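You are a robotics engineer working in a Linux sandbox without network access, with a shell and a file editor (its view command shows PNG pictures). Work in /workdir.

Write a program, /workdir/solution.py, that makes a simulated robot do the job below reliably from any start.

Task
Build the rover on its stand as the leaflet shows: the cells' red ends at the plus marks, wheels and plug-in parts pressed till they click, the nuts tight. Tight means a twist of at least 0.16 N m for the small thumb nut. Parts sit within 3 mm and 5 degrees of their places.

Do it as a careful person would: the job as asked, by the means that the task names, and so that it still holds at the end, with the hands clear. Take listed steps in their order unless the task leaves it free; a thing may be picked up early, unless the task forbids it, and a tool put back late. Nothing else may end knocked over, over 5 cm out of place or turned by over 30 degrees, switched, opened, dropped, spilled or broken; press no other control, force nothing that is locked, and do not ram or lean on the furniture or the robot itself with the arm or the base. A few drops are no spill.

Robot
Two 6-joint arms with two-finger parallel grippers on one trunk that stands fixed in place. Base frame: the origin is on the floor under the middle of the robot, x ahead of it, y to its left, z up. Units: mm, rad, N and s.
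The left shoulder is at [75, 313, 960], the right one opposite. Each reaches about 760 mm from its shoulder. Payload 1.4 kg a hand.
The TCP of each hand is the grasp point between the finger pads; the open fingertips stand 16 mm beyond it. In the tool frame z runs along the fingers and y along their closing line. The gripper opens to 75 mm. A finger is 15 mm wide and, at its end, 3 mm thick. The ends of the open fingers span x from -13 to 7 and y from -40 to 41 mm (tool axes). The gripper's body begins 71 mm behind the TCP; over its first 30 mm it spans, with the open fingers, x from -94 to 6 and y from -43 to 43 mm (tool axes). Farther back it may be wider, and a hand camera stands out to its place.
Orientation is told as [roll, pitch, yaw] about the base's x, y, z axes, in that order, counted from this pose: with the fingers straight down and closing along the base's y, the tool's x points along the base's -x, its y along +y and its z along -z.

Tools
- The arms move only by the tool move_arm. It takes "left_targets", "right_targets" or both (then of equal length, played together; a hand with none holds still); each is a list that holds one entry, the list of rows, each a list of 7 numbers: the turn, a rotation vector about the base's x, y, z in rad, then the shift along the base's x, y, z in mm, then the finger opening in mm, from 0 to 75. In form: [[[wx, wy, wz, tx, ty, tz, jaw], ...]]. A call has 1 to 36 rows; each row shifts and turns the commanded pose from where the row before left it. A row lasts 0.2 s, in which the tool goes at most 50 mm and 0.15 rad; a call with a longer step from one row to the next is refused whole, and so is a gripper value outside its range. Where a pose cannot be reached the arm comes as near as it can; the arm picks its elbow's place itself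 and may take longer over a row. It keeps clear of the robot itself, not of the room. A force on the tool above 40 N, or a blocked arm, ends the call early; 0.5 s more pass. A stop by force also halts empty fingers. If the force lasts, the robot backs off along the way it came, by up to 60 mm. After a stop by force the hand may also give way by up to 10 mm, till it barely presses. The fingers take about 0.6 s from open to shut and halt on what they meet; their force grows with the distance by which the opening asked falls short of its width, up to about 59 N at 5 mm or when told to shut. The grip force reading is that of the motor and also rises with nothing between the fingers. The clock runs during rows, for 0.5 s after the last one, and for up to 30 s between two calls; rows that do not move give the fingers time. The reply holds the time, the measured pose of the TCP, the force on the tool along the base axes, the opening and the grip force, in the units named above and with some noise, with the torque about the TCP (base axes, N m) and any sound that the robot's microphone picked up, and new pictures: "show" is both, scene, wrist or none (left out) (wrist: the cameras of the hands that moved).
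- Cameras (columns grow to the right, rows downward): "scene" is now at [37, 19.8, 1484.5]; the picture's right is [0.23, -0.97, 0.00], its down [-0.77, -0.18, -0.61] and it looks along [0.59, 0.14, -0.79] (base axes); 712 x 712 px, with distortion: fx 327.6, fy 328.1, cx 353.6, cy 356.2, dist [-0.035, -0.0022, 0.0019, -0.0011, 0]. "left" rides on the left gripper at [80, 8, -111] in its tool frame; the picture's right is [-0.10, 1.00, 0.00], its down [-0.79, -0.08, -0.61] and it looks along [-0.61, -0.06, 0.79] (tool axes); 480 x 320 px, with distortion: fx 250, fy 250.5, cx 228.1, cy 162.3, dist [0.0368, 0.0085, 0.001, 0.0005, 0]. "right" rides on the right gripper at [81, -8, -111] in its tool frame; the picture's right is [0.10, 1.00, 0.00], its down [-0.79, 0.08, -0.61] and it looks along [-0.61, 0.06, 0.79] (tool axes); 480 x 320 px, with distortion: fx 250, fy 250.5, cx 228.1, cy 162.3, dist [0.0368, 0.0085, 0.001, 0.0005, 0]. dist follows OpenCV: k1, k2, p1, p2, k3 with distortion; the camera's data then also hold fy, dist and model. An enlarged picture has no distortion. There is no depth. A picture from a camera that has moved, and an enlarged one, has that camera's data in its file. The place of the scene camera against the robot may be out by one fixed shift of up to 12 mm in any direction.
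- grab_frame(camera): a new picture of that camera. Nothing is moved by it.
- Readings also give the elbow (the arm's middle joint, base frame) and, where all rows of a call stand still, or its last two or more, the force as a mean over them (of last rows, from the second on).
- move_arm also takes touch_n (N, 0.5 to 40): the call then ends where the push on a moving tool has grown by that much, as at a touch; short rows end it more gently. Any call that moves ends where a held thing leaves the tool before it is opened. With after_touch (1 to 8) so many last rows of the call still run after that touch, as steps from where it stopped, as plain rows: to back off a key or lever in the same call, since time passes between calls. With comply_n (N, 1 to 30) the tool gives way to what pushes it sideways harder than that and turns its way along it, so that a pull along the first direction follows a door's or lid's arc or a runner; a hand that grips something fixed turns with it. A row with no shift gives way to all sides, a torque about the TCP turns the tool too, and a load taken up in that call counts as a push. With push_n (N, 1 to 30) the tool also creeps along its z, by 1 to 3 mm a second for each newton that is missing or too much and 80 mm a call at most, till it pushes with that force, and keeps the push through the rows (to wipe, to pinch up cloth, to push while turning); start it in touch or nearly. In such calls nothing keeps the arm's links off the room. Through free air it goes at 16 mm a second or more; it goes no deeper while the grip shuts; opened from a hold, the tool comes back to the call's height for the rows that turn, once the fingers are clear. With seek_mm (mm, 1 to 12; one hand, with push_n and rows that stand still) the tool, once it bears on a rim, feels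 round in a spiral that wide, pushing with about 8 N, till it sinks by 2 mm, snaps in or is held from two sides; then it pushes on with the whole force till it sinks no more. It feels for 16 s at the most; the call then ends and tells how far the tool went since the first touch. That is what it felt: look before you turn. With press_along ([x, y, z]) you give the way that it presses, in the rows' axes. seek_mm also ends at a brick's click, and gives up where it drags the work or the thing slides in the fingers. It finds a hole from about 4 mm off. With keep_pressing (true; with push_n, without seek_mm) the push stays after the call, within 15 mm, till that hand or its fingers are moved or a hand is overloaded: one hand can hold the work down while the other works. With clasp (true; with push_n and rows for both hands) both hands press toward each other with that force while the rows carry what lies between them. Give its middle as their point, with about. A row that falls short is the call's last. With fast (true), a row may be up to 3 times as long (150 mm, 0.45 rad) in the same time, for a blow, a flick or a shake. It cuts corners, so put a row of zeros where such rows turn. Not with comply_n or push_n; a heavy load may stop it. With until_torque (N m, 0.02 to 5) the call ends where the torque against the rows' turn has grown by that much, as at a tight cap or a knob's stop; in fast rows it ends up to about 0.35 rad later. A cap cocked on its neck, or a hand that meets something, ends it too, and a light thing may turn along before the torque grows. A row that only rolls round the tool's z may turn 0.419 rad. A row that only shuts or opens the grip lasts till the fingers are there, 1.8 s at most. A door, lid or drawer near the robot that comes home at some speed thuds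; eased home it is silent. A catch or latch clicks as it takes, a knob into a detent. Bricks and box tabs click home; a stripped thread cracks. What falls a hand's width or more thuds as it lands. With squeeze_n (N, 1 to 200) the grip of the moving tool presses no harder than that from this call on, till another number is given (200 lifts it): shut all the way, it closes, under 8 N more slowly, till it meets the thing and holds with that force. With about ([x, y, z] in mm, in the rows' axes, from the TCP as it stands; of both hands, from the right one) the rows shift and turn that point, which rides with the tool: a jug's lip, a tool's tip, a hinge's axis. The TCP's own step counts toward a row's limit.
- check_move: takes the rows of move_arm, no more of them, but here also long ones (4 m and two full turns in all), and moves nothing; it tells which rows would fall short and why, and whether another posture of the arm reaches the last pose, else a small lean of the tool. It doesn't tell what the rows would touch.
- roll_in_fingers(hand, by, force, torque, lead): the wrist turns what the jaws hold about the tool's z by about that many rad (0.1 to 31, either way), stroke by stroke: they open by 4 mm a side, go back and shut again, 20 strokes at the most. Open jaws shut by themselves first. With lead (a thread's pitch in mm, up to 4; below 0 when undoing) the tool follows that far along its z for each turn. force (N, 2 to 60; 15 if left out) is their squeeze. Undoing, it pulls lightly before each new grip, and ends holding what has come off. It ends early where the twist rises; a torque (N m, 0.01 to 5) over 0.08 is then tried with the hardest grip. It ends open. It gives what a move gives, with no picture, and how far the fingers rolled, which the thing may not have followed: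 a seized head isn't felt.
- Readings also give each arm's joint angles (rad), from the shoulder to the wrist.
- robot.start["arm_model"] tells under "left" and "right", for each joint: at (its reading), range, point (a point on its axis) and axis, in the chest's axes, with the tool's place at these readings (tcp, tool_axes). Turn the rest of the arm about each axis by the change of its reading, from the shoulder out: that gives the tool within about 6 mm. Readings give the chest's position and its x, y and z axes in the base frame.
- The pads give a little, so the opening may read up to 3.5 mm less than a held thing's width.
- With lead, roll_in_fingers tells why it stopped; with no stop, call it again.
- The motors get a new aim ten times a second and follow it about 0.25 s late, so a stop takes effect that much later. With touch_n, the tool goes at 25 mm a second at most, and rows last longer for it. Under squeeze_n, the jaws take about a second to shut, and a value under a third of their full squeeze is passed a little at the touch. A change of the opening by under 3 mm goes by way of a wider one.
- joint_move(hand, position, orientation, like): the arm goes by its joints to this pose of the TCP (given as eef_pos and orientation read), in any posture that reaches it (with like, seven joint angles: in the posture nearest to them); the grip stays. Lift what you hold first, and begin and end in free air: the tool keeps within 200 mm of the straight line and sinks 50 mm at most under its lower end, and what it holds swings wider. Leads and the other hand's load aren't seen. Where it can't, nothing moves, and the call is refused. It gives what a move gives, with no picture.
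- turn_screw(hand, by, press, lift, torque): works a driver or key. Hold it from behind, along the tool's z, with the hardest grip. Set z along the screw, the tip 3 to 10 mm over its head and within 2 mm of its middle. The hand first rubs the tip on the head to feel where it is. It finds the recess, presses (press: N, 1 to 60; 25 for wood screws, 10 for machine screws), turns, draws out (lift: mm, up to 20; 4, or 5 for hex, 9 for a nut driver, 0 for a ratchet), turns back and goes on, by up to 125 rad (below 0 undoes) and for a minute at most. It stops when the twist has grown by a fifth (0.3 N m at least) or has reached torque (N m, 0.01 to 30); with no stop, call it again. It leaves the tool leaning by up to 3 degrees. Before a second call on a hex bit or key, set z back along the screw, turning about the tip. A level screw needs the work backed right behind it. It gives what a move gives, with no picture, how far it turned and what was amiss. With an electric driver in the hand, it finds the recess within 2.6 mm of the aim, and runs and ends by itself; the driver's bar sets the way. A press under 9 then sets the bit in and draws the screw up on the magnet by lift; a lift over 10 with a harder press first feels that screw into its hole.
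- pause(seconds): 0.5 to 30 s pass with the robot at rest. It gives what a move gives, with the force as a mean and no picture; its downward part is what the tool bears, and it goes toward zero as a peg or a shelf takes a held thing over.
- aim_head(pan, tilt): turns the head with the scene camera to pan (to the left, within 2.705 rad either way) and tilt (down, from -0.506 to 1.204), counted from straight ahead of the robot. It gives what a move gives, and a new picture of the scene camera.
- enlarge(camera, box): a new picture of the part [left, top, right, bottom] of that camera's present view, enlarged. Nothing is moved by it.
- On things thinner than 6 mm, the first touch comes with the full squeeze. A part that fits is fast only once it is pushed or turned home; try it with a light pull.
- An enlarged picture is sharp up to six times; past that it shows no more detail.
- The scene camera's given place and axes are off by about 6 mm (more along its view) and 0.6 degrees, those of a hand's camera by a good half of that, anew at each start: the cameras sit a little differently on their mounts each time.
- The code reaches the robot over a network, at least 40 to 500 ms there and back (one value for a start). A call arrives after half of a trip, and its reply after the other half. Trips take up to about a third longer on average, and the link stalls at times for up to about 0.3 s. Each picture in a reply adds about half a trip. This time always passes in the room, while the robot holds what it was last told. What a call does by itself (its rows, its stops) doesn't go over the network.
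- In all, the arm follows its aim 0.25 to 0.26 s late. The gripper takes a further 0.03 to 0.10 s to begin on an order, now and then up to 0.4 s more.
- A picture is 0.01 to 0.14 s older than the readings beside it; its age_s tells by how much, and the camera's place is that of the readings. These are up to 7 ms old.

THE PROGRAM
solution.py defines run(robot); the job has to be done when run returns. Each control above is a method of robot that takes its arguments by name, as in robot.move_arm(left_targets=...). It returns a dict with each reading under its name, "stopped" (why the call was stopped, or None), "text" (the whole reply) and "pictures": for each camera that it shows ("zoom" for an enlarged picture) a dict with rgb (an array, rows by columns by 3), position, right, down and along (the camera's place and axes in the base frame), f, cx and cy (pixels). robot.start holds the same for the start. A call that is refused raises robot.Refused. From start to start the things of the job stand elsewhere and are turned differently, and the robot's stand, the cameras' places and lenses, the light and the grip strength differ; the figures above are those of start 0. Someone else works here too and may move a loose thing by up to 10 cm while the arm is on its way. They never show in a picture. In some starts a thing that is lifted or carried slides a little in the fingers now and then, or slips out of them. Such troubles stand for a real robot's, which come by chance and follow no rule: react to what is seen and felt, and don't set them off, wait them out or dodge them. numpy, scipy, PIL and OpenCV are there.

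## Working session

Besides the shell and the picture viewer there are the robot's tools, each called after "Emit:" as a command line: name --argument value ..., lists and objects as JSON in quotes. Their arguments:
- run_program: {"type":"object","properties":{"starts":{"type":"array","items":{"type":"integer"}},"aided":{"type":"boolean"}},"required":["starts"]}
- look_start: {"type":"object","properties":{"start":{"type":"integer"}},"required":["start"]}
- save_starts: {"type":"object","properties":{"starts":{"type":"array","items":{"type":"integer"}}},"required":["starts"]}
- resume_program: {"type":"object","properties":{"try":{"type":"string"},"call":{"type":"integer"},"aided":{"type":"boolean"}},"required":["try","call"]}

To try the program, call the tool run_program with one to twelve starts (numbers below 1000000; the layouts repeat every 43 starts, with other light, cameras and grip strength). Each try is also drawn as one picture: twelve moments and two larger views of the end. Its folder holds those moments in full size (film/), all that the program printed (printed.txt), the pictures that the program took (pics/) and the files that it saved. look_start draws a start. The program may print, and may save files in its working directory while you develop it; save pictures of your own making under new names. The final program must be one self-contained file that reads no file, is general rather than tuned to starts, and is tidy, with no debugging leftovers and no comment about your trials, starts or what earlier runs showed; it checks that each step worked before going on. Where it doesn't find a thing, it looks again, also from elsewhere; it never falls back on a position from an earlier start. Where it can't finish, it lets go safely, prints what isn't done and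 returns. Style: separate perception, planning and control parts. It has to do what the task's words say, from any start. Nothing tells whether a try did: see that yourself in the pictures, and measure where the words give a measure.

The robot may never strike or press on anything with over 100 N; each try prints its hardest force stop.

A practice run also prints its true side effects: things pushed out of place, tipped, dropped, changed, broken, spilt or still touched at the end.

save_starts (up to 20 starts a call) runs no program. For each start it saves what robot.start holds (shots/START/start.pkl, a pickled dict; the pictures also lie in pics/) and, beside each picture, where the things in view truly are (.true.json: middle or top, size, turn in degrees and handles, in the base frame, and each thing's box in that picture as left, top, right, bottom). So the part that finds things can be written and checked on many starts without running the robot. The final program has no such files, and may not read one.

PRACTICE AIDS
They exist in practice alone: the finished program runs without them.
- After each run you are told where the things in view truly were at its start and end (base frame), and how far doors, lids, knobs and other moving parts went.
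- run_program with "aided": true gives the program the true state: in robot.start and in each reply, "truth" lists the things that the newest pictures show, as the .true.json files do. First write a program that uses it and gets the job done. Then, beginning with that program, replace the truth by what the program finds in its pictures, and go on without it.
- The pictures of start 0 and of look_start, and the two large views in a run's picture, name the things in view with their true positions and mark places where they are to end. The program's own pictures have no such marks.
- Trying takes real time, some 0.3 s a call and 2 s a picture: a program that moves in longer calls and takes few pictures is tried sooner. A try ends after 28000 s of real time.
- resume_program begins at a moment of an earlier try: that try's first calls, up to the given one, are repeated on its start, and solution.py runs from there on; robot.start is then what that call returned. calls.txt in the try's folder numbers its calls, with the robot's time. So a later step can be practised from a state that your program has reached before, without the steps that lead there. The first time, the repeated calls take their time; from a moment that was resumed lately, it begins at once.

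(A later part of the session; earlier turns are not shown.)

```bash
cd /workdir; ls; ls src dev tmp runs; wc -l src/* dev/*; cat src/a_geometry.py
```

```text
dev
pics
runs
shots
solution.py
src
start0
tmp
dev:
__pycache__
base.py
bundle.py
kin.py
mont.py
overlay.py
pmodels.py
rect.py

runs:
002_start0
003_start6
004_start1
004_start14
004_start16
004_start3
005_start3
005_start4
005_start6
005_start7
006_start16
006_start3

src:
a_geometry.py
c_vision.py

tmp:
a.png
armerr.py
armerr2.py
b.png
bundle0.pkl
bundle1.pkl
finger.py
fval.json
initcams.py
kin0.py
t1.py
t2.py
tab.py
val.json
    149 src/a_geometry.py
    311 src/c_vision.py
      0 dev/__pycache__
     19 dev/base.py
     64 dev/bundle.py
     32 dev/kin.py
     10 dev/mont.py
      9 dev/overlay.py
    113 dev/pmodels.py
     17 dev/rect.py
    724 total
import cv2
import numpy as np
from scipy.spatial import ConvexHull
from scipy.spatial.transform import Rotation


# ======================================================================
# Geometry: rigid poses and bodies made of convex solids (mm, rad)
# ======================================================================

def unit(v):
    v = np.asarray(v, float)
    return v / np.maximum(np.linalg.norm(v, axis=-1, keepdims=True), 1e-12)


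def turn(vector):
    return Rotation.from_rotvec(np.array(vector, float)).as_matrix()


def turn_of(matrix):
    return Rotation.from_matrix(np.array(matrix[:3, :3])).as_rotvec()


def rot_x(a):
    c, s = np.cos(a), np.sin(a)
    return np.array([[1, 0, 0], [0, c, -s], [0, s, c]])


def rot_y(a):
    c, s = np.cos(a), np.sin(a)
    return np.array([[c, 0, s], [0, 1, 0], [-s, 0, c]])


def rot_z(a):
    c, s = np.cos(a), np.sin(a)
    return np.array([[c, -s, 0], [s, c, 0], [0, 0, 1]])


def pose(place=(0, 0, 0), axes=None):
    T = np.eye(4)
    T[:3, 3] = place
    if axes is not None:
        T[:3, :3] = axes
    return T


def inverse(T):
    return pose(-T[:3, :3].T @ T[:3, 3], T[:3, :3].T)


def apply(T, points):
    return np.asarray(points, float) @ T[:3, :3].T + T[:3, 3]


def nudged(T, step):
    """T turned about its own origin by step[:3] and shifted by step[3:], in the parent's axes."""
    return pose(T[:3, 3] + step[3:], turn(step[:3]) @ T[:3, :3])


def shifted(T, shift):
    return pose(T[:3, 3] + shift, T[:3, :3])


def difference(A, B):
    """The step that nudges pose B into pose A."""
    return np.r_[turn_of(A[:3, :3] @ B[:3, :3].T), A[:3, 3] - B[:3, 3]]


def heading(T):
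    return np.arctan2(T[1, 0] - T[0, 1], T[0, 0] + T[1, 1])


def length(v):
    return float(np.linalg.norm(v))


class Solid:
    """The convex hull of some points. A plain solid hides things but offers no edges of its own."""

    def __init__(self, points, colour, plain=False, shiny=False):
        self.points = np.asarray(points, float)
        self.colour, self.plain, self.shiny = colour, plain, shiny

    def at(self, place=(0, 0, 0), axes=None):
        return Solid(apply(pose(place, axes), self.points), self.colour, self.plain, self.shiny)


def prism(outline, z0, z1, colour, **kind):
    return Solid([(x, y, z) for z in (z0, z1) for x, y in outline], colour, **kind)


def box(x0, x1, y0, y1, z0, z1, colour, **kind):
    return prism([(x0, y0), (x1, y0), (x1, y1), (x0, y1)], z0, z1, colour, **kind)


def lathe(profile, colour, sides=24, **kind):
    """A solid of revolution about z from (radius, z) pairs."""
    a = np.arange(sides) * 2 * np.pi / sides
    mean = 2 / (1 + np.cos(np.pi / sides))
    return Solid(np.vstack([np.c_[r * mean * np.cos(a), r * mean * np.sin(a), np.full(sides, z)]
                            for r, z in profile]), colour, **kind)


def cylinder(r, z0, z1, colour, sides=24, **kind):
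    return lathe([(r, z0), (r, z1)], colour, sides, **kind)


def rounded(corners, radius, steps=5):
    """An anticlockwise outline with its corners rounded."""
    corners, points = np.asarray(corners, float), []
    for i, c in enumerate(corners):
        a, b = unit(c - corners[i - 1]), unit(corners[(i + 1) % len(corners)] - c)
        bend = np.arccos(a @ b)
        middle = c + unit(b - a) * radius / np.cos(bend / 2)
        angles = np.arctan2(-a[0], a[1]) + np.linspace(0, bend, steps)
        points += list(middle + radius * np.c_[np.cos(angles), np.sin(angles)])
    return points


class Shape:
    """Solids compiled into flat arrays of corners, faces and edges."""

    def __init__(self, solids):
        self.solids = solids
        planes, edges, sides, owner, self.face_ranges, self.point_ranges = [], [], [], [], [], []
        n_points = n_faces = 0
        for k, solid in enumerate(solids):
            hull = ConvexHull(solid.points)
            _, first, face = np.unique(np.round(hull.equations, 5) + 0.0, axis=0,
                                       return_index=True, return_inverse=True)
            face = face.ravel()
            for corner in range(3):
                other = face[hull.neighbors[:, corner]]
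                keep = (face < other) & (not solid.plain)
                edges.append(np.delete(hull.simplices, corner, axis=1)[keep] + n_points)
                sides.append(np.c_[face, other][keep] + n_faces)
            planes.append(hull.equations[first])
            owner += [k] * len(first)
            self.face_ranges.append((n_faces, n_faces + len(first)))
            self.point_ranges.append((n_points, n_points + len(solid.points)))
            n_points += len(solid.points)
            n_faces += len(first)
        self.points = np.vstack([s.points for s in solids])
        self.planes, self.edges, self.sides = np.vstack(planes), np.vstack(edges), np.vstack(sides)
        self.owner = np.array(owner)
        self.colours = np.array([s.colour or (np.nan,) * 3 for s in solids], float)[self.owner]
        self.shiny = np.array([s.shiny for s in solids])[self.owner]
        normals = self.planes[:, :3]
        self.sharp = np.sum(normals[self.sides[:, 0]] * normals[self.sides[:, 1]], axis=1) < 0.6wc: dev/__pycache__: Is a directory
```

```bash
cd /workdir; cat src/c_vision.py
```

```text
from a_geometry import *


# ======================================================================
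# Perception: fitting the edges of known shapes to pictures
# ======================================================================

class View:
    """An undistorted picture with the place that the robot reports for its camera."""

    def __init__(self, picture):
        rgb = np.ascontiguousarray(picture["rgb"])
        self.f, self.centre = picture["f"], np.array([picture["cx"], picture["cy"]], float)
        if "dist" in picture:
            lens = np.array([[self.f, 0, picture["cx"]], [0, picture["fy"], picture["cy"]], [0, 0, 1]])
            ideal = lens.copy()
            ideal[1, 1] = self.f
            rgb = cv2.undistort(rgb, lens, np.asarray(picture["dist"], float), None, ideal)
        self.image = rgb.astype(np.float32)
        self.size = np.array(rgb.shape[1::-1])
        u, _, v = np.linalg.svd(np.c_[picture["right"], picture["down"], picture["along"]])
        self.reported = pose(picture["position"], u @ v)
        self.blurs = {}

    def pixels(self, points):
        return self.f * points[..., :2] / np.maximum(points[..., 2:], 1.0) + self.centre

    def rays(self, pixels):
        flat = (np.asarray(pixels, float) - self.centre) / self.f
        return np.concatenate([flat, np.ones(flat.shape[:-1] + (1,))], axis=-1)

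    def holds(self, pixels, margin=0):
        return np.all((pixels >= margin) & (pixels <= self.size - 1 - margin), axis=-1)

    def colours(self, pixels, blur=0.0):
        """The picture's colours at an array of pixels of shape (rows, columns, 2)."""
        if blur not in self.blurs:
            self.blurs[blur] = cv2.GaussianBlur(self.image, (0, 0), blur) if blur else self.image
        return cv2.remap(self.blurs[blur], pixels.astype(np.float32), None, cv2.INTER_LINEAR,
                         borderMode=cv2.BORDER_REPLICATE)


class Body:
    """A shape at a pose: in the world, or in the camera's frame if it rides with the camera.

    spread is the covariance of (turn, shift) in which a fit may move it; None keeps it fixed.
    A body with weight 0 only hides others. Bodies with a leader move along with that one.
    """

    def __init__(self, shape, at, spread=None, riding=False, weight=1.0, leader=None):
        self.shape, self.pose, self.spread = shape, at, spread
        self.riding, self.weight, self.leader = riding, weight, leader
        self.support, self.count, self.doubt = 0.0, 0, spread

    def seen_from(self, camera):
        return self.pose if self.riding else inverse(camera) @ self.pose


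def spread(turns, shifts, axes=None):
    """A covariance of (turn, shift) from deviations in degrees and mm along the given axes."""
    deviation = np.r_[np.radians(np.broadcast_to(turns, 3)), np.broadcast_to(shifts, 3)]
    frame = np.kron(np.eye(2), np.eye(3) if axes is None else axes[:3, :3])
    return frame @ np.diag(np.maximum(deviation, 1e-5) ** 2) @ frame.T


def cast(view, camera, bodies, pixels):
    """For each pixel: the depth, colour and body of the first surface that its ray meets."""
    rays = view.rays(pixels)
    depth = np.full(len(rays), np.inf)
    colour = np.full((len(rays), 3), np.nan)
    shiny, which = np.zeros(len(rays), bool), np.full(len(rays), -1)
    up = camera[2, :3]
    for index, body in enumerate(bodies):
        shape, T = body.shape, body.seen_from(camera)
        points = apply(T, shape.points)
        corners = view.pixels(points)
        starts = [a for a, _ in shape.point_ranges]
        low, high = np.minimum.reduceat(corners, starts), np.maximum.reduceat(corners, starts)
        behind = np.minimum.reduceat(points[:, 2], starts) < 1
        low[behind], high[behind] = -np.inf, np.inf
        normals = shape.planes[:, :3] @ T[:3, :3].T
        offsets = normals @ T[:3, 3] - shape.planes[:, 3]
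        shaded = shape.colours * (0.62 + 0.38 * np.clip(normals @ up, -0.3, 1))[:, None]
        for k in np.flatnonzero(np.all((high >= 0) & (low <= view.size), axis=1)):
            near = np.flatnonzero((pixels[:, 0] >= low[k, 0]) & (pixels[:, 0] <= high[k, 0])
                                  & (pixels[:, 1] >= low[k, 1]) & (pixels[:, 1] <= high[k, 1]))
            if not len(near):
                continue
            a, b = shape.face_ranges[k]
            slope = rays[near] @ normals[a:b].T + 1e-12
            reach = offsets[a:b] / slope
            entry = np.where(slope < 0, reach, -np.inf)
            face = entry.argmax(axis=1)
            entry = entry[np.arange(len(near)), face]
            hit = (entry < np.where(slope > 0, reach, np.inf).min(axis=1)) & (entry > 0) & (entry < depth[near])
            near, face = near[hit], face[hit] + a
            depth[near], colour[near], shiny[near], which[near] = entry[hit], shaded[face], shape.shiny[face], index
    return depth, colour, shiny, which


class Outline:
    """Points on the visible edges of some bodies, with the colours expected on both sides."""

    def __init__(self, view, camera, bodies, step, side):
        found = [self.on_edges(view, camera, body, i, step) for i, body in enumerate(bodies) if body.weight]
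        self.body, self.ends, self.share, self.local, self.pixel, self.normal, depth = map(np.concatenate, zip(*found))
        offset = self.normal * side
        met, colour, shiny, _ = cast(view, camera, bodies,
                                     np.vstack([self.pixel, self.pixel - offset, self.pixel + offset]))
        met, colour, shiny = met.reshape(3, -1), colour.reshape(3, -1, 3), shiny.reshape(3, -1)
        self.before, self.after, self.shiny = colour[1], colour[2], shiny[1] | shiny[2]
        contrast = np.linalg.norm(self.after - self.before, axis=1) / np.linalg.norm(self.after + self.before + 30, axis=1)
        self.keep((met[0] > depth - 0.2) & (np.nan_to_num(contrast) > 0.09))

    def keep(self, chosen):
        for name, values in vars(self).items():
            setattr(self, name, values[chosen])

    @staticmethod
    def on_edges(view, camera, body, index, step):
        shape, T = body.shape, body.seen_from(camera)
        points = apply(T, shape.points)
        front = (shape.planes[:, :3] @ inverse(T)[:3, 3] + shape.planes[:, 3] > 0)[shape.sides]
        ends = shape.edges[(front[:, 0] != front[:, 1]) | (front[:, 0] & shape.sharp)]
        ends = ends[points[ends, 2].min(axis=1) > 15]
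        corners = view.pixels(points)[ends]
        inside = np.all((corners.max(axis=1) > 0) & (corners.min(axis=1) < view.size), axis=1)
        ends, corners = ends[inside], corners[inside]
        along = corners[:, 1] - corners[:, 0]
        lengths = np.minimum(np.linalg.norm(along, axis=1), 2000)
        total = np.cumsum(lengths)
        marks = np.arange(step / 2, total[-1] if len(total) else 0, step)
        edge = np.searchsorted(total, marks)
        share = 1 - (total[edge] - marks) / lengths[edge]
        local = shape.points[ends[edge, 0]] * (1 - share[:, None]) + shape.points[ends[edge, 1]] * share[:, None]
        seen = apply(T, local)
        pixel = view.pixels(seen)
        good = view.holds(pixel, 3)
        normal = unit(along[edge] @ [[0, 1], [-1, 0]])
        return [v[good] for v in (np.full(len(edge), index), ends[edge], share, local, pixel, normal, seen[:, 2])]

    def light(self, view):
        """Scale the expected colours to the picture's brightness and cast."""
        seen = view.colours(np.stack([self.pixel - 3 * self.normal, self.pixel + 3 * self.normal]), 1.0)
        gain = (seen.mean(axis=(0, 1)) + 5) / (np.mean(self.before + self.after, axis=0) / 2 + 5)
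        gain = np.clip(gain / gain.mean(), 0.9, 1.1) * gain.mean()
        self.before, self.after = self.before * gain, self.after * gain

    def likeness(self, before, after):
        """From 0 to 1: how well colour steps, an array for each point, match the expected ones."""
        wanted = (self.after - self.before)[:, None]
        step = after - before
        size = np.linalg.norm(step, axis=2) + 1e-3
        agreement = np.sum(step * unit(wanted), axis=2) / size
        agreement = np.where(self.shiny[:, None], np.maximum(agreement, 0.75), np.maximum(agreement, 0))
        strength = size / (size + 0.25 * np.linalg.norm(wanted, axis=2) + 3)
        miss = 0
        for seen, expected in ((before, self.before), (after, self.after)):
            ratio = np.log((seen + 20) / (expected[:, None] + 20))
            level = ratio.mean(axis=2, keepdims=True)
            miss = miss + np.sum((ratio - level) ** 2, axis=2) / 0.3 + level[..., 0] ** 2 / 1.2
        return agreement ** 2 * strength / (1 + miss * np.where(self.shiny, 0.3, 1.0)[:, None])

    def search(self, view, reach, blur):
        """For each point the three likeliest edges along its normal: their offsets and likeness."""
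        pace = blur / 2 if blur > 1 else 0.5
        n = int(np.ceil(reach / pace)) + 4
        offsets = np.arange(-n, n + 1) * pace
        line = self.pixel[:, None] + offsets[:, None] * self.normal[:, None]
        tangent = (self.normal @ [[0, 1], [-1, 0]])[:, None] * max(1.2, blur)
        profile = sum(view.colours(line + k * tangent, blur) for k in (-1, 0, 1)) / 3
        slope = np.linalg.norm(profile[:, 4:-2] - profile[:, 2:-4], axis=2)
        left, middle, right = slope[:, :-2], slope[:, 1:-1], slope[:, 2:]
        peak = (middle > left) & (middle >= right) & view.holds(line[:, 4:-4], 2)
        score = self.likeness(profile[:, 1:-7], profile[:, 7:-1]) * peak
        place = offsets[4:-4] + pace * np.where(peak, 0.5 * (left - right) / np.minimum(left - 2 * middle + right, -1e-6), 0)
        best = np.argsort(-score, axis=1)[:, :3]
        return np.take_along_axis(place, best, 1), np.take_along_axis(score, best, 1)

    def best_shift(self, view, reach, chosen=slice(None)):
        """The shift in pixels that lays the chosen points best on the picture's edges."""
        pace = max(1.5, reach / 14)
        grid = np.arange(-reach, reach + 0.1, pace)
        shifts = np.stack(np.meshgrid(grid, grid), axis=-1).reshape(-1, 2)
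        shifts = shifts[np.linalg.norm(shifts, axis=1) <= reach * 1.1]
        part = object.__new__(Outline)
        vars(part).update(vars(self))
        part.keep(chosen)
        part.keep(slice(None, None, 1 + len(part.pixel) // 250))
        if not len(part.pixel):
            return np.zeros(2)
        at, across = part.pixel[:, None] + shifts, part.normal[:, None] * max(1.5, pace * 0.8)
        blur = round(pace * 0.5, 1)
        score = part.likeness(view.colours(at - across, blur), view.colours(at + across, blur)).mean(axis=0)
        return shifts[np.argmax(score * (1 - 0.1 * np.sum(shifts ** 2, axis=1) / reach ** 2))]


def cross_matrices(v):
    zero = np.zeros(len(v))
    return np.stack([zero, -v[:, 2], v[:, 1], v[:, 2], zero, -v[:, 0], -v[:, 1], v[:, 0], zero], axis=1).reshape(-1, 3, 3)


class Fit:
    """Moves a camera and the loose bodies before it until their edges lie on those of the views."""

    EDGE_NOISE = 0.8

    def __init__(self, views, camera, camera_spread, bodies):
        self.views, self.bodies = views, bodies
        self.eye = Body(None, camera, camera_spread)
        self.free = [b for b in [self.eye] + bodies if b.spread is not None]
        self.priors = [(b.pose, np.linalg.inv(b.spread)) for b in self.free]
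        self.outlines = []

    @property
    def camera(self):
        return self.eye.pose

    def slide(self, reach, body=None):
        """Coarse search: turn the camera, or shift one body, to the best place within reach pixels."""
        view = self.views[0]
        outline = Outline(view, self.camera, self.bodies, 6, 2)
        moving = [i for i, b in enumerate(self.bodies) if (body in (b, b.leader) if body else not b.riding)]
        if len(outline.pixel) < 5:
            return self
        outline.light(view)
        du, dv = outline.best_shift(view, reach, np.isin(outline.body, moving)) / view.f
        if body is None:
            self.eye.pose = self.camera @ pose(axes=turn([dv, -du, 0]))
        else:
            shift = np.array([du, dv, 0]) * body.seen_from(self.camera)[2, 3]
            self.move(body, np.r_[0, 0, 0, shift if body.riding else self.camera[:3, :3] @ shift])
        return self

    def move(self, body, step):
        origin = body.pose[:3, 3]
        change = pose(origin + step[3:], turn(step[:3])) @ pose(-origin)
        for other in [self.eye] + self.bodies:
            if body in (other, other.leader):
                other.pose = change @ other.pose

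    def refine(self, reaches=(12, 6, 3, 2)):
        for reach in reaches:
            blur = 2.0 if reach > 10 else 1.2 if reach > 5 else 0.6
            self.outlines = []
            for view in self.views:
                outline = Outline(view, self.camera, self.bodies, 5 if reach < 5 else 8, 1 + blur)
                if len(outline.pixel) >= 5:
                    outline.light(view)
                    outline.offsets, outline.scores = outline.search(view, reach + 1, blur)
                    self.outlines.append((view, outline))
            if not self.outlines:
                break
            for scale in np.geomspace(reach * 0.7, max(reach * 0.2, 0.7), 4):
                self.descend(scale)
        self.judge()
        return self

    def residuals(self, view, outline, scale):
        """For each point: how far it lies from its edge, its weight, and its place before the camera."""
        frames = np.array([b.seen_from(self.camera) for b in self.bodies])[outline.body]
        seen = np.einsum("nij,nj->ni", frames[:, :3, :3], outline.local) + frames[:, :3, 3]
        moved = np.sum((view.pixels(seen) - outline.pixel) * outline.normal, axis=1)
        gaps = outline.offsets - moved[:, None]
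        weights = outline.scores / (1 + (gaps / scale) ** 2) ** 2
        best = weights.argmax(axis=1)[:, None]
        return np.take_along_axis(gaps, best, 1)[:, 0], np.take_along_axis(weights, best, 1)[:, 0], seen

    def descend(self, scale):
        size = 6 * len(self.free)
        matrix, vector = np.zeros((size, size)), np.zeros(size)
        for view, outline in self.outlines:
            gap, weight, seen = self.residuals(view, outline, scale)
            weight = weight * np.array([b.weight for b in self.bodies])[outline.body] / max(self.EDGE_NOISE, scale) ** 2
            slope = np.c_[outline.normal, -np.sum(outline.normal * seen[:, :2], axis=1) / seen[:, 2]] * view.f / seen[:, 2:]
            world, world_slope = apply(self.camera, seen), slope @ self.camera[:3, :3].T
            jacobian = np.zeros((len(gap), size))
            for k, free in enumerate(self.free):
                if free is self.eye:
                    moves, sign = [not b.riding for b in self.bodies], -1
                else:
                    moves, sign = [free in (b, b.leader) for b in self.bodies], 1
                rows = np.array(moves)[outline.body]
                point, g = (seen[rows], slope[rows]) if free.riding else (world[rows], world_slope[rows])
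                jacobian[rows, 6 * k:6 * k + 6] = sign * np.c_[np.cross(point - free.pose[:3, 3], g), g]
            matrix += jacobian.T @ (jacobian * weight[:, None])
            vector += jacobian.T @ (gap * weight)
        for k, (free, (expected, firmness)) in enumerate(zip(self.free, self.priors)):
            block = slice(6 * k, 6 * k + 6)
            matrix[block, block] += firmness
            vector[block] += firmness @ difference(expected, free.pose)
        doubt = np.linalg.inv(matrix)
        step = doubt @ vector
        for k, free in enumerate(self.free):
            block = slice(6 * k, 6 * k + 6)
            self.move(free, step[block])
            free.doubt = doubt[block, block]

    def judge(self):
        """Tell each body how many edge points it showed and what share of them the pictures bear out."""
        owners, hits = [np.zeros(0, int)], [np.zeros(0, bool)]
        for view, outline in self.outlines:
            gap, weight, _ = self.residuals(view, outline, 2.0)
            owners.append(outline.body)
            hits.append((np.abs(gap) < 1.2 + view.f / 1500) & (weight > 0.1))
        owners, hits = np.concatenate(owners), np.concatenate(hits)
        for index, body in enumerate(self.bodies):
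            own = hits[owners == index]
            body.count, body.support = len(own), own.sum() / (len(own) + 2)
        fixed = hits[~np.array([b.riding for b in self.bodies], bool)[owners]]
        self.eye.count, self.eye.support = len(fixed), fixed.sum() / (len(fixed) + 2)
```

```bash
cd /workdir; cat dev/pmodels.py; cat dev/kin.py; cat dev/base.py; cat dev/overlay.py; cat tmp/val.json
```

```text
import sys; sys.path[:0]=['/workdir/src']
from a_geometry import *
VAL={}; USED={}
def P(n,d):
    USED[n]=d; return VAL.get(n,d)
RED=(180,62,56); BLACK=(60,60,59); LABEL=(62,58,56); WHITE=(232,230,222); MAT=(48,84,64); WOOD=(160,137,101); NEST=(160,137,101)
HOLE=(32,20,18); STEEL=(160,158,150); TEAL=(42,150,142); CAPRED=(195,54,46); PURPLE=(109,59,159); BRASS=(170,125,35); TYRE=(48,48,48)
HUB=(235,185,32); DECK=(202,199,187); GREEN=(50,130,66); BLUE=(52,84,165); ORANGE=(225,119,42); NYLON=(205,203,195); GREY=(58,55,48)
ALONG_Y=rot_x(-np.pi/2)
def sym(solids): return solids+[Solid(s.points*[1,-1,1],s.colour,s.plain,s.shiny) for s in solids]
def keyed(hx,hy,c): return [(hx,-hy),(hx,hy),(-hx+c,hy),(-hx,hy-c),(-hx,-hy)]
def chassis():
    w=P('ch_w',66); t=P('ch_t',4); xs=P('ch_xs',-54); xf=P('ch_xf',-102); wf=P('ch_wf',46); xb=P('ch_xb',95)
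    S=[prism(rounded([(xb,-w),(xb,w),(xs,w),(xf,wf),(xf,-wf),(xs,-w)],P('ch_r',8)),-t,0,RED)]
    px,py=P('pin_x',80),P('pin_y',40)
    for x in (-px,px):
        for y in (-py,py):
            S+=[cylinder(P('pin_r',3.4),0,.05,(70,30,28),16).at((x,y,0)),cylinder(P('pin_r2',2.0),0,.1,STEEL,8,plain=True,shiny=True).at((x,y,0))]
    S+=[cylinder(P('cas_hr',10.3),0,.05,HOLE).at((P('cas_x',-65),0,0)),prism(keyed(P('slot_hx',4.3),P('slot_hy',18.3),P('slot_c',3.5)),0,.05,HOLE).at((P('slot_x',-90),0,0))]
    for x,y in ((P('post_xb',70),0),(P('post_xf',-16),P('post_y',50)),(P('post_xf',-16),-P('post_y',50))):
        r=P('post_r',3); h=P('post_h',43); h1=P('post_h1',32)
        S+=[cylinder(r,0,h1,(150,45,40),12).at((x,y,0)),lathe([(r,h1),(r,h-P('post_c',2)),(P('post_rt',2),h)],STEEL,12,shiny=True).at((x,y,0))]
    for x,px in ((P('cell_x0',-32),P('plus_x0',-35)),(P('cell_x1',4),P('plus_x1',8))):
        B=[box(-P('cl_hx',9),P('cl_hx',9),-P('cl_hy',33),P('cl_hy',33),0,.1,LABEL)]
        e0,e1=P('ce_y0',34),P('ce_y1',37)
        a0,a1,b0,b1,h=P('cc_x0',9.5),P('cc_x1',12.5),P('cc_y0',22.5),P('cc_y1',28),P('cc_h',9)
        B+=sym([box(-P('ce_hx',8),P('ce_hx',8),e0,e1,0,P('ce_h',15),BLACK),box(a0,a1,b0,b1,0,h,BLACK),box(-a1,-a0,b0,b1,0,h,BLACK)])
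        S+=[b.at((x,0,0)) for b in B]
        a,b=P('plus_a',4.5),P('plus_b',.9)
        S+=[box(-a,a,-b,b,0,.1,WHITE).at((px,P('plus_y',-44),0)),box(-b,b,-a,a,0,.1,WHITE).at((px,P('plus_y',-44),0))]
    h=P('mb_h',13); a0,a1=P('mb_x0',13),P('mb_x1',16)
    B=[box(-P('ml_hx',12.5),P('ml_hx',12.5),P('ml_y0',10),P('ml_y1',62),0,.1,LABEL),box(-P('mi_hx',12.5),P('mi_hx',12.5),P('mi_y0',6.5),P('mi_y1',9.5),0,P('mi_h',13),BLACK)]
    for s in (1,-1):
        B+=[box(s*a0,s*a1,P('mc_y0',12),P('mc_y1',21.5),0,h,BLACK),box(s*a0,s*a1,P('md_y0',50),P('md_y1',62),0,h,BLACK),box(s*P('me_x0',5),s*P('me_x1',14),P('me_y0',62.5),P('me_y1',65.5),0,P('me_h',13),BLACK)]
    S+=[b.at((P('mot_x',40),0,0)) for b in sym(B)]
    return S
def stand():
    z=-P('ch_z',35)
    return [box(P('st_x0',-98),P('st_x1',98),-P('st_w',55),P('st_w',55),z,z+P('st_h',10),(50,45,45))]
def cell():
    r=P('cell_r',9); l=P('cell_l',32.5); m=P('cell_m',-15.5)
    return [cylinder(r,m,l,TEAL).at(axes=ALONG_Y),cylinder(r,-P('cell_l2',32.5),m,CAPRED).at(axes=ALONG_Y)]
def motor():
    g=P('gear_h',12); gl=P('gear_l',22)
    return [box(-g,g,-gl,0,-g,g,BRASS,shiny=True),cylinder(P('can_r',12),-P('can_l',53),-gl,STEEL,shiny=True).at(axes=ALONG_Y),
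            cylinder(P('boss_r',4.5),0,P('boss_l',4),STEEL,12,shiny=True).at(axes=ALONG_Y),cylinder(P('shaft_r',2.5),P('boss_l',4),P('shaft_l',16),STEEL,12,shiny=True).at(axes=ALONG_Y)]
def wheel():
    r=P('wh_r',28); w=P('wh_w',8.5); c=P('wh_c',1.5); hr=P('hub_r',21)
    return [s.at(axes=ALONG_Y) for s in (lathe([(r-c,-w),(r,-w+c),(r,w-c),(r-c,w)],TYRE,40),cylinder(hr,-P('hub_w',8.7),P('hub_w',8.7),HUB,32))]
def spacer():
    h=P('sp_h',28); r=P('sp_r',6)
    return [cylinder(r,.05,h-.05,(135,122,100),shiny=True),cylinder(r-.02,0,h,(165,162,152),shiny=True),cylinder(P('sp_hr',3.4),-.05,h+.05,GREY,16)]
def nut():
    h=P('nut_h',12)
    return [cylinder(P('nut_r',11.3),0,h,(190,140,40),shiny=True),cylinder(P('nut_hr',3.5),-.05,h+.05,(60,40,15),16)]
def socket(hx,hy,c,z0,z1):
    return [prism(keyed(hx,hy,c),z0,z1,(45,45,44))]
def deck():
    t=P('dk_t',4); w=P('dk_w',62); x0,x1=P('dk_x0',-44),P('dk_x1',84); h=P('dk_h',15)
    S=[prism(rounded([(x1,-w),(x1,w),(x0,w),(x0,-w)],P('dk_r',8)),0,t,DECK)]
    for x,y in ((P('post_xb',70),0),(P('post_xf',-16),P('post_y',50)),(P('post_xf',-16),-P('post_y',50))):
        S+=[cylinder(P('dk_hr',3.5),-.05,t+.05,GREY,16).at((x,y,0))]
    S+=[s.at((P('s1_x',20),P('s1_y',0),0)) for s in socket(P('s1_hx',16),P('s1_hy',22),P('s1_c',6),t,h)]
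    S+=[s.at((P('s2_x',-29),P('s2_y',0),0)) for s in socket(P('s2_hx',8),P('s2_hy',13),P('s2_c',5),t,h)]
    S+=[cylinder(P('s3_r',9.5),t,h,(45,45,44)).at((P('s3_x',63),P('s3_y',-42),0))]
    return S
def line():
    h=P('ln_h',20); a,b=P('ln_hx',7),P('ln_hy',23); z=P('ln_z',9)
    S=[prism(keyed(P('lp_hx',4),P('lp_hy',18),3.3),0,z,(35,35,35)),box(-a,a,-b,b,z,h,PURPLE)]
    e=P('ld_e',1.6)
    S+=[box(-e,e,-e,e,h,h+.1,WHITE).at((P('ld_x',3.5),k*P('ld_p',8),0)) for k in range(-2,3)]
    return S
def caster():
    z=P('ca_z',14); h=P('ca_h',26); r=P('ca_r',13.5); c=P('ca_c',1); rs=P('ca_rs',10)
    return [lathe([(rs-P('ca_cs',1.5),0),(rs,P('ca_cs',1.5)),(rs,z)],NYLON),lathe([(r,z),(r,h-c),(r-c,h)],NYLON,32)]
def module():
    h=P('mo_h',17); a,b=P('mo_hx',17),P('mo_hy',22); z=P('mo_z',8)
    return [prism(keyed(P('mp_hx',13),P('mp_hy',19),4.5),0,z,(35,35,35)),box(-a,a,-b,b,z,h,GREEN),
            box(P('mc_x0',-5),P('mc_x1',10),P('mch_y0',-4),P('mch_y1',11),h,h+P('mch_h',1.5),(55,55,55)),
            box(P('mcb_x0',-6),P('mcb_x1',11),P('mcb_y0',-5),P('mcb_y1',12),h,h+.3,STEEL,shiny=True),
            box(P('mu_x0',7),P('mu_x1',16),P('mu_y0',-17),P('mu_y1',-9),h,h+P('mu_h',3),STEEL,shiny=True),
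            box(P('mr_x0',-4),P('mr_x1',0),P('mr_y0',-15),P('mr_y1',-11),h,h+P('mr_h',2),CAPRED)]
def ranger():
    z=P('ra_z',8); z1=P('ra_z1',15); h=P('ra_h',35); x0,x1=P('ra_x0',3),P('ra_x1',5.5)
    S=[prism(keyed(P('rp_hx',5),P('rp_hy',10),3.3),0,z,(35,35,35)),box(-P('ra_hx',8),P('ra_hx',8),-P('ra_hy',14),P('ra_hy',14),z,z1,BLUE),box(x0,x1,-P('ra_w',22.5),P('ra_w',22.5),P('ra_z2',15),h,BLUE)]
    e=P('eye_x',-8)
    for s in (1,-1):
        at=((0,s*P('eye_y',13),P('eye_z',25)),rot_y(np.pi/2))
        S+=[cylinder(P('eye_r',8),e,x0,STEEL,shiny=True).at(*at),cylinder(P('eye_r2',6.5),e-.1,e,(40,40,40)).at(*at)]
    return S
def beacon():
    z=P('be_z',8); z1=P('be_z1',13); h=P('be_h',32); r=P('be_r',10.5); c=P('be_c',6)
    return [cylinder(P('bp_r',6.5),0,z,(35,35,35)),cylinder(P('be_rb',11),z,z1,(40,38,36)),lathe([(r,z1),(r,h-c),(r-.134*c,h-.5*c),(r-.5*c,h-.134*c),(r-c,h)],ORANGE)]
def lboard():
    S=[box(P('lb_x0',-256),P('lb_x1',44),P('lb_y0',-60),P('lb_y1',180),-10,0,WOOD)]
    h=P('cup_h',18); c=(P('cup_x',-217),P('cup_y',-5),0)
    S+=[cylinder(P('cup_r',15),0,h,(175,152,113)).at(c),cylinder(P('cup_ri',11),h,h+.05,(85,68,45)).at(c)]
    S+=[cylinder(2.2,0,8,STEEL,8,plain=True,shiny=True).at((0,60*k,0)) for k in range(3)]
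    return S
def rboard():
    return [box(P('rb_x0',-105),P('rb_x1',195),P('rb_y0',-145),P('rb_y1',95),-10,0,WOOD)]
def nests():
    return {'lboard':[('cell',(-219,P('n_cy',120),9),0),('cell',(-164,P('n_cy',120),9),0),('line',(-155,-5,0),0),('motor',(-85,P('n_my',33.5),12),0),('wheel',(P('n_wx',-81),P('n_wy',130),28),0)],
            'rboard':[('nut',(0,60,0),0),('nut',(0,0,0),0),('nut',(0,-60,0),0),('module',(P('n_mox',57),P('n_moy',50),0),0),('ranger',(P('n_rx',115),P('n_ry',50),0),0),('beacon',(P('n_bx',160),P('n_by',50),0),0),
                      ('deck',(P('n_dx',92),P('n_dy',-73),P('n_dz',12)),0),('motor',(P('n_m2x',-70),P('n_m2y',12.5),12),np.pi),('wheel',(P('n_w2x',-54),P('n_w2y',-95),28),np.pi)]}
def table(): return [box(150,900,-700,700,700,740,MAT,plain=True)]
PARTS=dict(cell=cell,motor=motor,wheel=wheel,spacer=spacer,nut=nut,deck=deck,line=line,caster=caster,module=module,ranger=ranger,beacon=beacon)
def groups():
    G={'chassis':[s.at((0,0,P('ch_z',35))) for s in chassis()+stand()],'spacer':spacer(),'caster':caster(),'table':table()}
    N=nests()
    for b,f in (('lboard',lboard),('rboard',rboard)):
        G[b]=f()+[s.at(p,rot_z(y)) for n,p,y in N[b] for s in PARTS[n]()]
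    return G
import numpy as np
from scipy.spatial.transform import Rotation as Rot
LIM=np.array([[-2.583,3.019],[-1.536,2.059],[0.035,3.054],[-1.536,1.536],[0.035,3.107],[-2.059,2.059]])
def Rx(a): c,s=np.cos(a),np.sin(a); return np.array([[1,0,0],[0,c,-s],[0,s,c]])
def Ry(a): c,s=np.cos(a),np.sin(a); return np.array([[c,0,s],[0,1,0],[-s,0,c]])
def Rz(a): c,s=np.cos(a),np.sin(a); return np.array([[c,-s,0],[s,c,0],[0,0,1]])
def fk(side,q):
    s=1 if side=='right' else -1
    p=np.array([60.,-300*s,960]); R=Rz(s*q[0]); p=p+R@[20,0,0]
    R=R@Ry(q[1]); p=p+R@[0,0,264]
    R=R@Ry(q[2]); p=p+R@[-60,0,245]
    R=R@Ry(q[3]); p=p+R@[0,0,74]
    R=R@Rx(s*q[4])@Ry(q[5])@Rx(-s*np.pi/2)
    return p+R@[44,0,166.3],R
def ik(side,p,R):
    s=1 if side=='right' else -1
    w=p-R@[44,0,166.3]-[60,-300*s,960]
    a=np.arctan2(w[1],w[0]); M=Rz(-a)@R@Rx(s*np.pi/2)
    # M = Ry(phi) Rx(s q5) Ry(q6)
    q5=np.arccos(np.clip(M[1,1],-1,1))
    phi=np.arctan2(s*M[0,1],s*M[2,1])%(2*np.pi); q6=np.arctan2(s*M[1,0],-s*M[1,2])
    r=np.hypot(w[0],w[1])-20-74*np.sin(phi); z=w[2]-74*np.cos(phi)
    L2=np.hypot(60,245); d=np.hypot(r,z)
    c=(d*d-264**2-L2**2)/(2*264*L2)
    if abs(c)>1: return None
    e=np.arccos(c); q3=e+np.arctan2(60,245)
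    q2=np.arctan2(r,z)-np.arctan2(L2*np.sin(e),264+L2*np.cos(e))
    return np.array([s*a,q2,q3,phi-q2-q3,q5,q6])
def margin(side,p,R):
    q=ik(side,np.array(p,float),R)
    if q is None: return -1
    return min((q-LIM[:,0]).min(),(LIM[:,1]-q).min(),(q[2]-0.245)/2)
import numpy as np, pickle, time
from scipy.spatial.transform import Rotation as Rot
R0=np.diag([-1.,1,-1])
def rpy(r,p,y): return Rot.from_euler('xyz',[r,p,y]).as_matrix()@R0
class Arm:
    def __init__(s,robot,side,r=None):
        s.robot=robot; s.side=side; s.read(r or robot.start); s.cp=s.p.copy(); s.cR=s.R.copy(); s.jaw=75
    def read(s,r):
        s.r=r; s.p=np.array(r[s.side+'_eef_pos']); s.R=rpy(*r[s.side+'_orientation']); s.F=np.array(r[s.side+'_wrist_force']); s.q=r[s.side+'_joint angles']
    def rows(s,rows,**k):
        k.setdefault('show','none')
        r=s.robot.move_arm(**{s.side+'_targets':[[[float(x) for x in row] for row in rows]]},**k); s.read(r); return r
    def rel(s,d,w=(0,0,0),jaw=None,step=30,hold=0,**k):
        if jaw is not None: s.jaw=jaw
        d=np.array(d,float); w=np.array(w,float)
        n=int(max(1,np.ceil(np.linalg.norm(d)/step),np.ceil(np.linalg.norm(w)/0.14)))
        return s.rows([[*(w/n),*(d/n),s.jaw]]*n+[[0]*6+[s.jaw]]*hold,**k)
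    def goto(s,p,R,**k):
        return s.rel(np.array(p)-s.p,Rot.from_matrix(R@s.R.T).as_rotvec(),**k)
import numpy as np, cv2
from c_vision import *
def overlay(view,camera,bodies,scale=2,step=2.5):
    o=Outline(view,camera,bodies,step,1.5)
    im=cv2.resize(np.clip(view.image,0,255).astype(np.uint8),None,fx=scale,fy=scale,interpolation=cv2.INTER_CUBIC)
    for p,b in zip(o.pixel,o.body):
        q=(p+.5)*scale-.5
        cv2.circle(im,(int(round(q[0]*16)),int(round(q[1]*16))),12,(255,0,255) if bodies[b].riding else (0,255,255),-1,cv2.LINE_AA,4)
    return im
{"ch_w": 66.07849907332056, "ch_t": 4.788553174864478, "ch_xs": -51.85017702373648, "ch_xf": -101.88639928158453, "ch_wf": 47.99802184337156, "ch_xb": 94.0963901484654, "ch_r": 8.259538936791378, "pin_x": 79.940945937049, "pin_y": 40.01374464417707, "pin_r": 3.480828089502317, "pin_r2": 2.0, "cas_hr": 10.17027697927277, "cas_x": -64.94511502078495, "slot_hx": 4.224777638904547, "slot_hy": 18.23067149375976, "slot_c": 3.336552118938689, "slot_x": -89.9052170304607, "post_xb": 70.16981648950943, "post_xf": -15.80475192376256, "post_y": 50.00959204632284, "post_r": 2.807446533377839, "post_h": 39.24674264428393, "post_h1": 30.26748147482819, "post_c": 1.604713245307799, "post_rt": 1.9690990326769555, "cell_x0": -31.813615924285795, "plus_x0": -35.06881116992429, "cell_x1": 3.169865187225286, "plus_x1": 7.926871160372088, "cl_hx": 8.911734435645863, "cl_hy": 32.15005878418519, "ce_y0": 33.46004809694166, "ce_y1": 36.325873688175925, "cc_x0": 9.684088917811556, "cc_x1": 12.188083024048357, "cc_y0": 22.226041833655728, "cc_y1": 27.74002966279843, "cc_h": 9.068731999127355, "ce_hx": 7.72530509643626, "ce_h": 13.774440254993838, "plus_a": 4.722900000742931, "plus_b": 1.1237839948891428, "plus_y": -44.039740222610476, "mb_h":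 10.561101901326209, "mb_x0": 13.198344311307757, "mb_x1": 15.72099632239445, "ml_hx": 12.34444548354351, "ml_y0": 9.278833773475885, "ml_y1": 61.861781855911715, "mi_hx": 12.487780060416961, "mi_y0": 6.695117301004301, "mi_y1": 9.438896024972777, "mi_h": 10.841662115065596, "mc_y0": 12.22689930183899, "mc_y1": 21.703022809347072, "md_y0": 50.25165853814192, "md_y1": 62.386637625460764, "me_x0": 6.034520946635832, "me_x1": 15.613435641387756, "me_y0": 62.65235346889487, "me_y1": 65.14031372905318, "me_h": 10.70971211938618, "mot_x": 39.16276692212788, "ch_z": 35.410174847465534, "st_x0": -100.62786460588818, "st_x1": 98.46160241557318, "st_w": 53.685126451239874, "st_h": 8.55962075269315, "sp_h": 27.885705398470225, "sp_r": 6.430859682222634, "sp_hr": 3.3249373234081094, "ca_z": 15.860334219103247, "ca_h": 26.82227227432036, "ca_r": 13.309915021409306, "ca_c": 0.6437331151323828, "ca_rs": 9.920949290029048, "ca_cs": 5.984607403846262, "n_cy": 119.52887268599505, "n_my": 31.880131721808336, "n_wx": -81.20032482868845, "n_wy": 130.11936028436327, "n_mox": 56.935975010110596, "n_moy": 49.925970770403815, "n_rx": 114.9521530152497, "n_ry": 49.97638865994539, "n_bx": 166.97808451753465, "n_by": 49.89207010799403, "n_dx": 91.75563101120197, "n_dy": -73.14913316291825, "n_dz": 17.088734003085563, "n_m2x": -69.89579058460919, "n_m2y": 13.25414900223459, "n_w2x": -53.80950541160402, "n_w2y": -95.14167207105594, "lb_x0": -254.95407833740143, "lb_x1": 44.16108295164893, "lb_y0": -59.85279945087125, "lb_y1": 179.58501679558225, "cup_h": 16.73113065278147, "cup_x": -215.19309496072907, "cup_y": -5.026366841732919, "cup_r": 14.863045146182047, "cup_ri": 10.771172874546503, "cell_r": 8.726795762541528, "cell_l": 32.81310147702126, "cell_m": -16.95656008261435, "cell_l2": 31.827668724522983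, "ln_h": 20.22530642580434, "ln_hx": 6.869056566320234, "ln_hy": 22.873010953831095, "ln_z": 9.505202585133341, "lp_hx": 3.1626276973563425, "lp_hy": 20.675787335689687, "ld_e": 1.668349741145892, "ld_x": 3.24575784040163, "ld_p": 7.932360048603804, "gear_h": 12.480164776388587, "gear_l": 21.792919188919605, "can_r": 12.333336052923675, "can_l": 51.63418868076702, "boss_r": 4.900458367708008, "boss_l": 5.644558705113506, "shaft_r": 2.532525348542299, "shaft_l": 16.38524073829937, "wh_r": 27.855138154946925, "wh_w": 8.931905366569058, "wh_c": 1.902622497616785, "hub_r": 21.0, "hub_w": 8.7, "rb_x0": -104.72789801163128, "rb_x1": 194.48712105736504, "rb_y0": -144.7332012902545, "rb_y1": 94.66457775857606, "nut_h": 13.023048885831464, "nut_r": 11.086950051659931, "nut_hr": 3.337091608824359, "mo_h": 16.50718575849623, "mo_hx": 16.86525579404177, "mo_hy": 21.903716700652875, "mo_z": 7.213836143887996, "mp_hx": 10.383713146745235, "mp_hy": 17.939246014115696, "mc_x0": -3.904778461750926, "mc_x1": 10.031740781318625, "mch_y0": -2.8239077122426326, "mch_y1": 11.116963147634161, "mch_h": 1.183905755194246, "mcb_x0": -5.277879347529883, "mcb_x1": 11.630193038153347, "mcb_y0": -4.317077346917849, "mcb_y1": 12.52484464941972, "mu_x0": 6.658148524168734, "mu_x1": 15.58066895535228, "mu_y0": -15.94080939026353, "mu_y1": -7.936952129899126, "mu_h": 2.77440399526832, "mr_x0": -3.91236928492607, "mr_x1": 0.1723789596566267, "mr_y0": -13.905592262827609, "mr_y1": -9.888143887976877, "mr_h": 1.9045868709530798, "ra_z": 7.164624299004497, "ra_z1": 14.430141715032514, "ra_h": 34.710905745464984, "ra_x0": 3.0833801619716152, "ra_x1": 5.954068082748024, "rp_hx": 5.080593488558054, "rp_hy": 13.01483171873363, "ra_hx": 8.861584890691802, "ra_hy": 12.725672831342047, "ra_w": 21.771542737853842,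 "ra_z2": 15.261251185032465, "eye_x": -7.850978139547447, "eye_y": 12.518794020457555, "eye_z": 25.410281728900017, "eye_r": 7.906077233162723, "eye_r2": 6.25001583907658, "be_z": 0.9636998602210398, "be_z1": 11.763782609162686, "be_h": 29.038840628895485, "be_r": 10.395248842940974, "be_c": 5.207386579435012, "bp_r": 9.741831414243467, "be_rb": 10.576708832768418, "dk_t": 0.08114919640997822, "dk_w": 62.122222240928714, "dk_x0": -43.840259073763185, "dk_x1": 84.13050481271183, "dk_h": 9.847504088868813, "dk_r": 8.224773474036002, "dk_hr": 3.2975966198567543, "s1_hx": 16.535176480717965, "s1_hy": 21.60151876675801, "s1_c": 7.14797431190629, "s1_x": 20.306611069938658, "s1_y": 0.041423537522060926, "s2_hx": 8.546813494128873, "s2_hy": 12.591061912461734, "s2_c": 6.3872570386884675, "s2_x": -28.645844542615063, "s2_y": 0.08041988980564652, "s3_r": 9.454196538605956, "s3_x": 62.213750077463814, "s3_y": -40.99539486564582}
```

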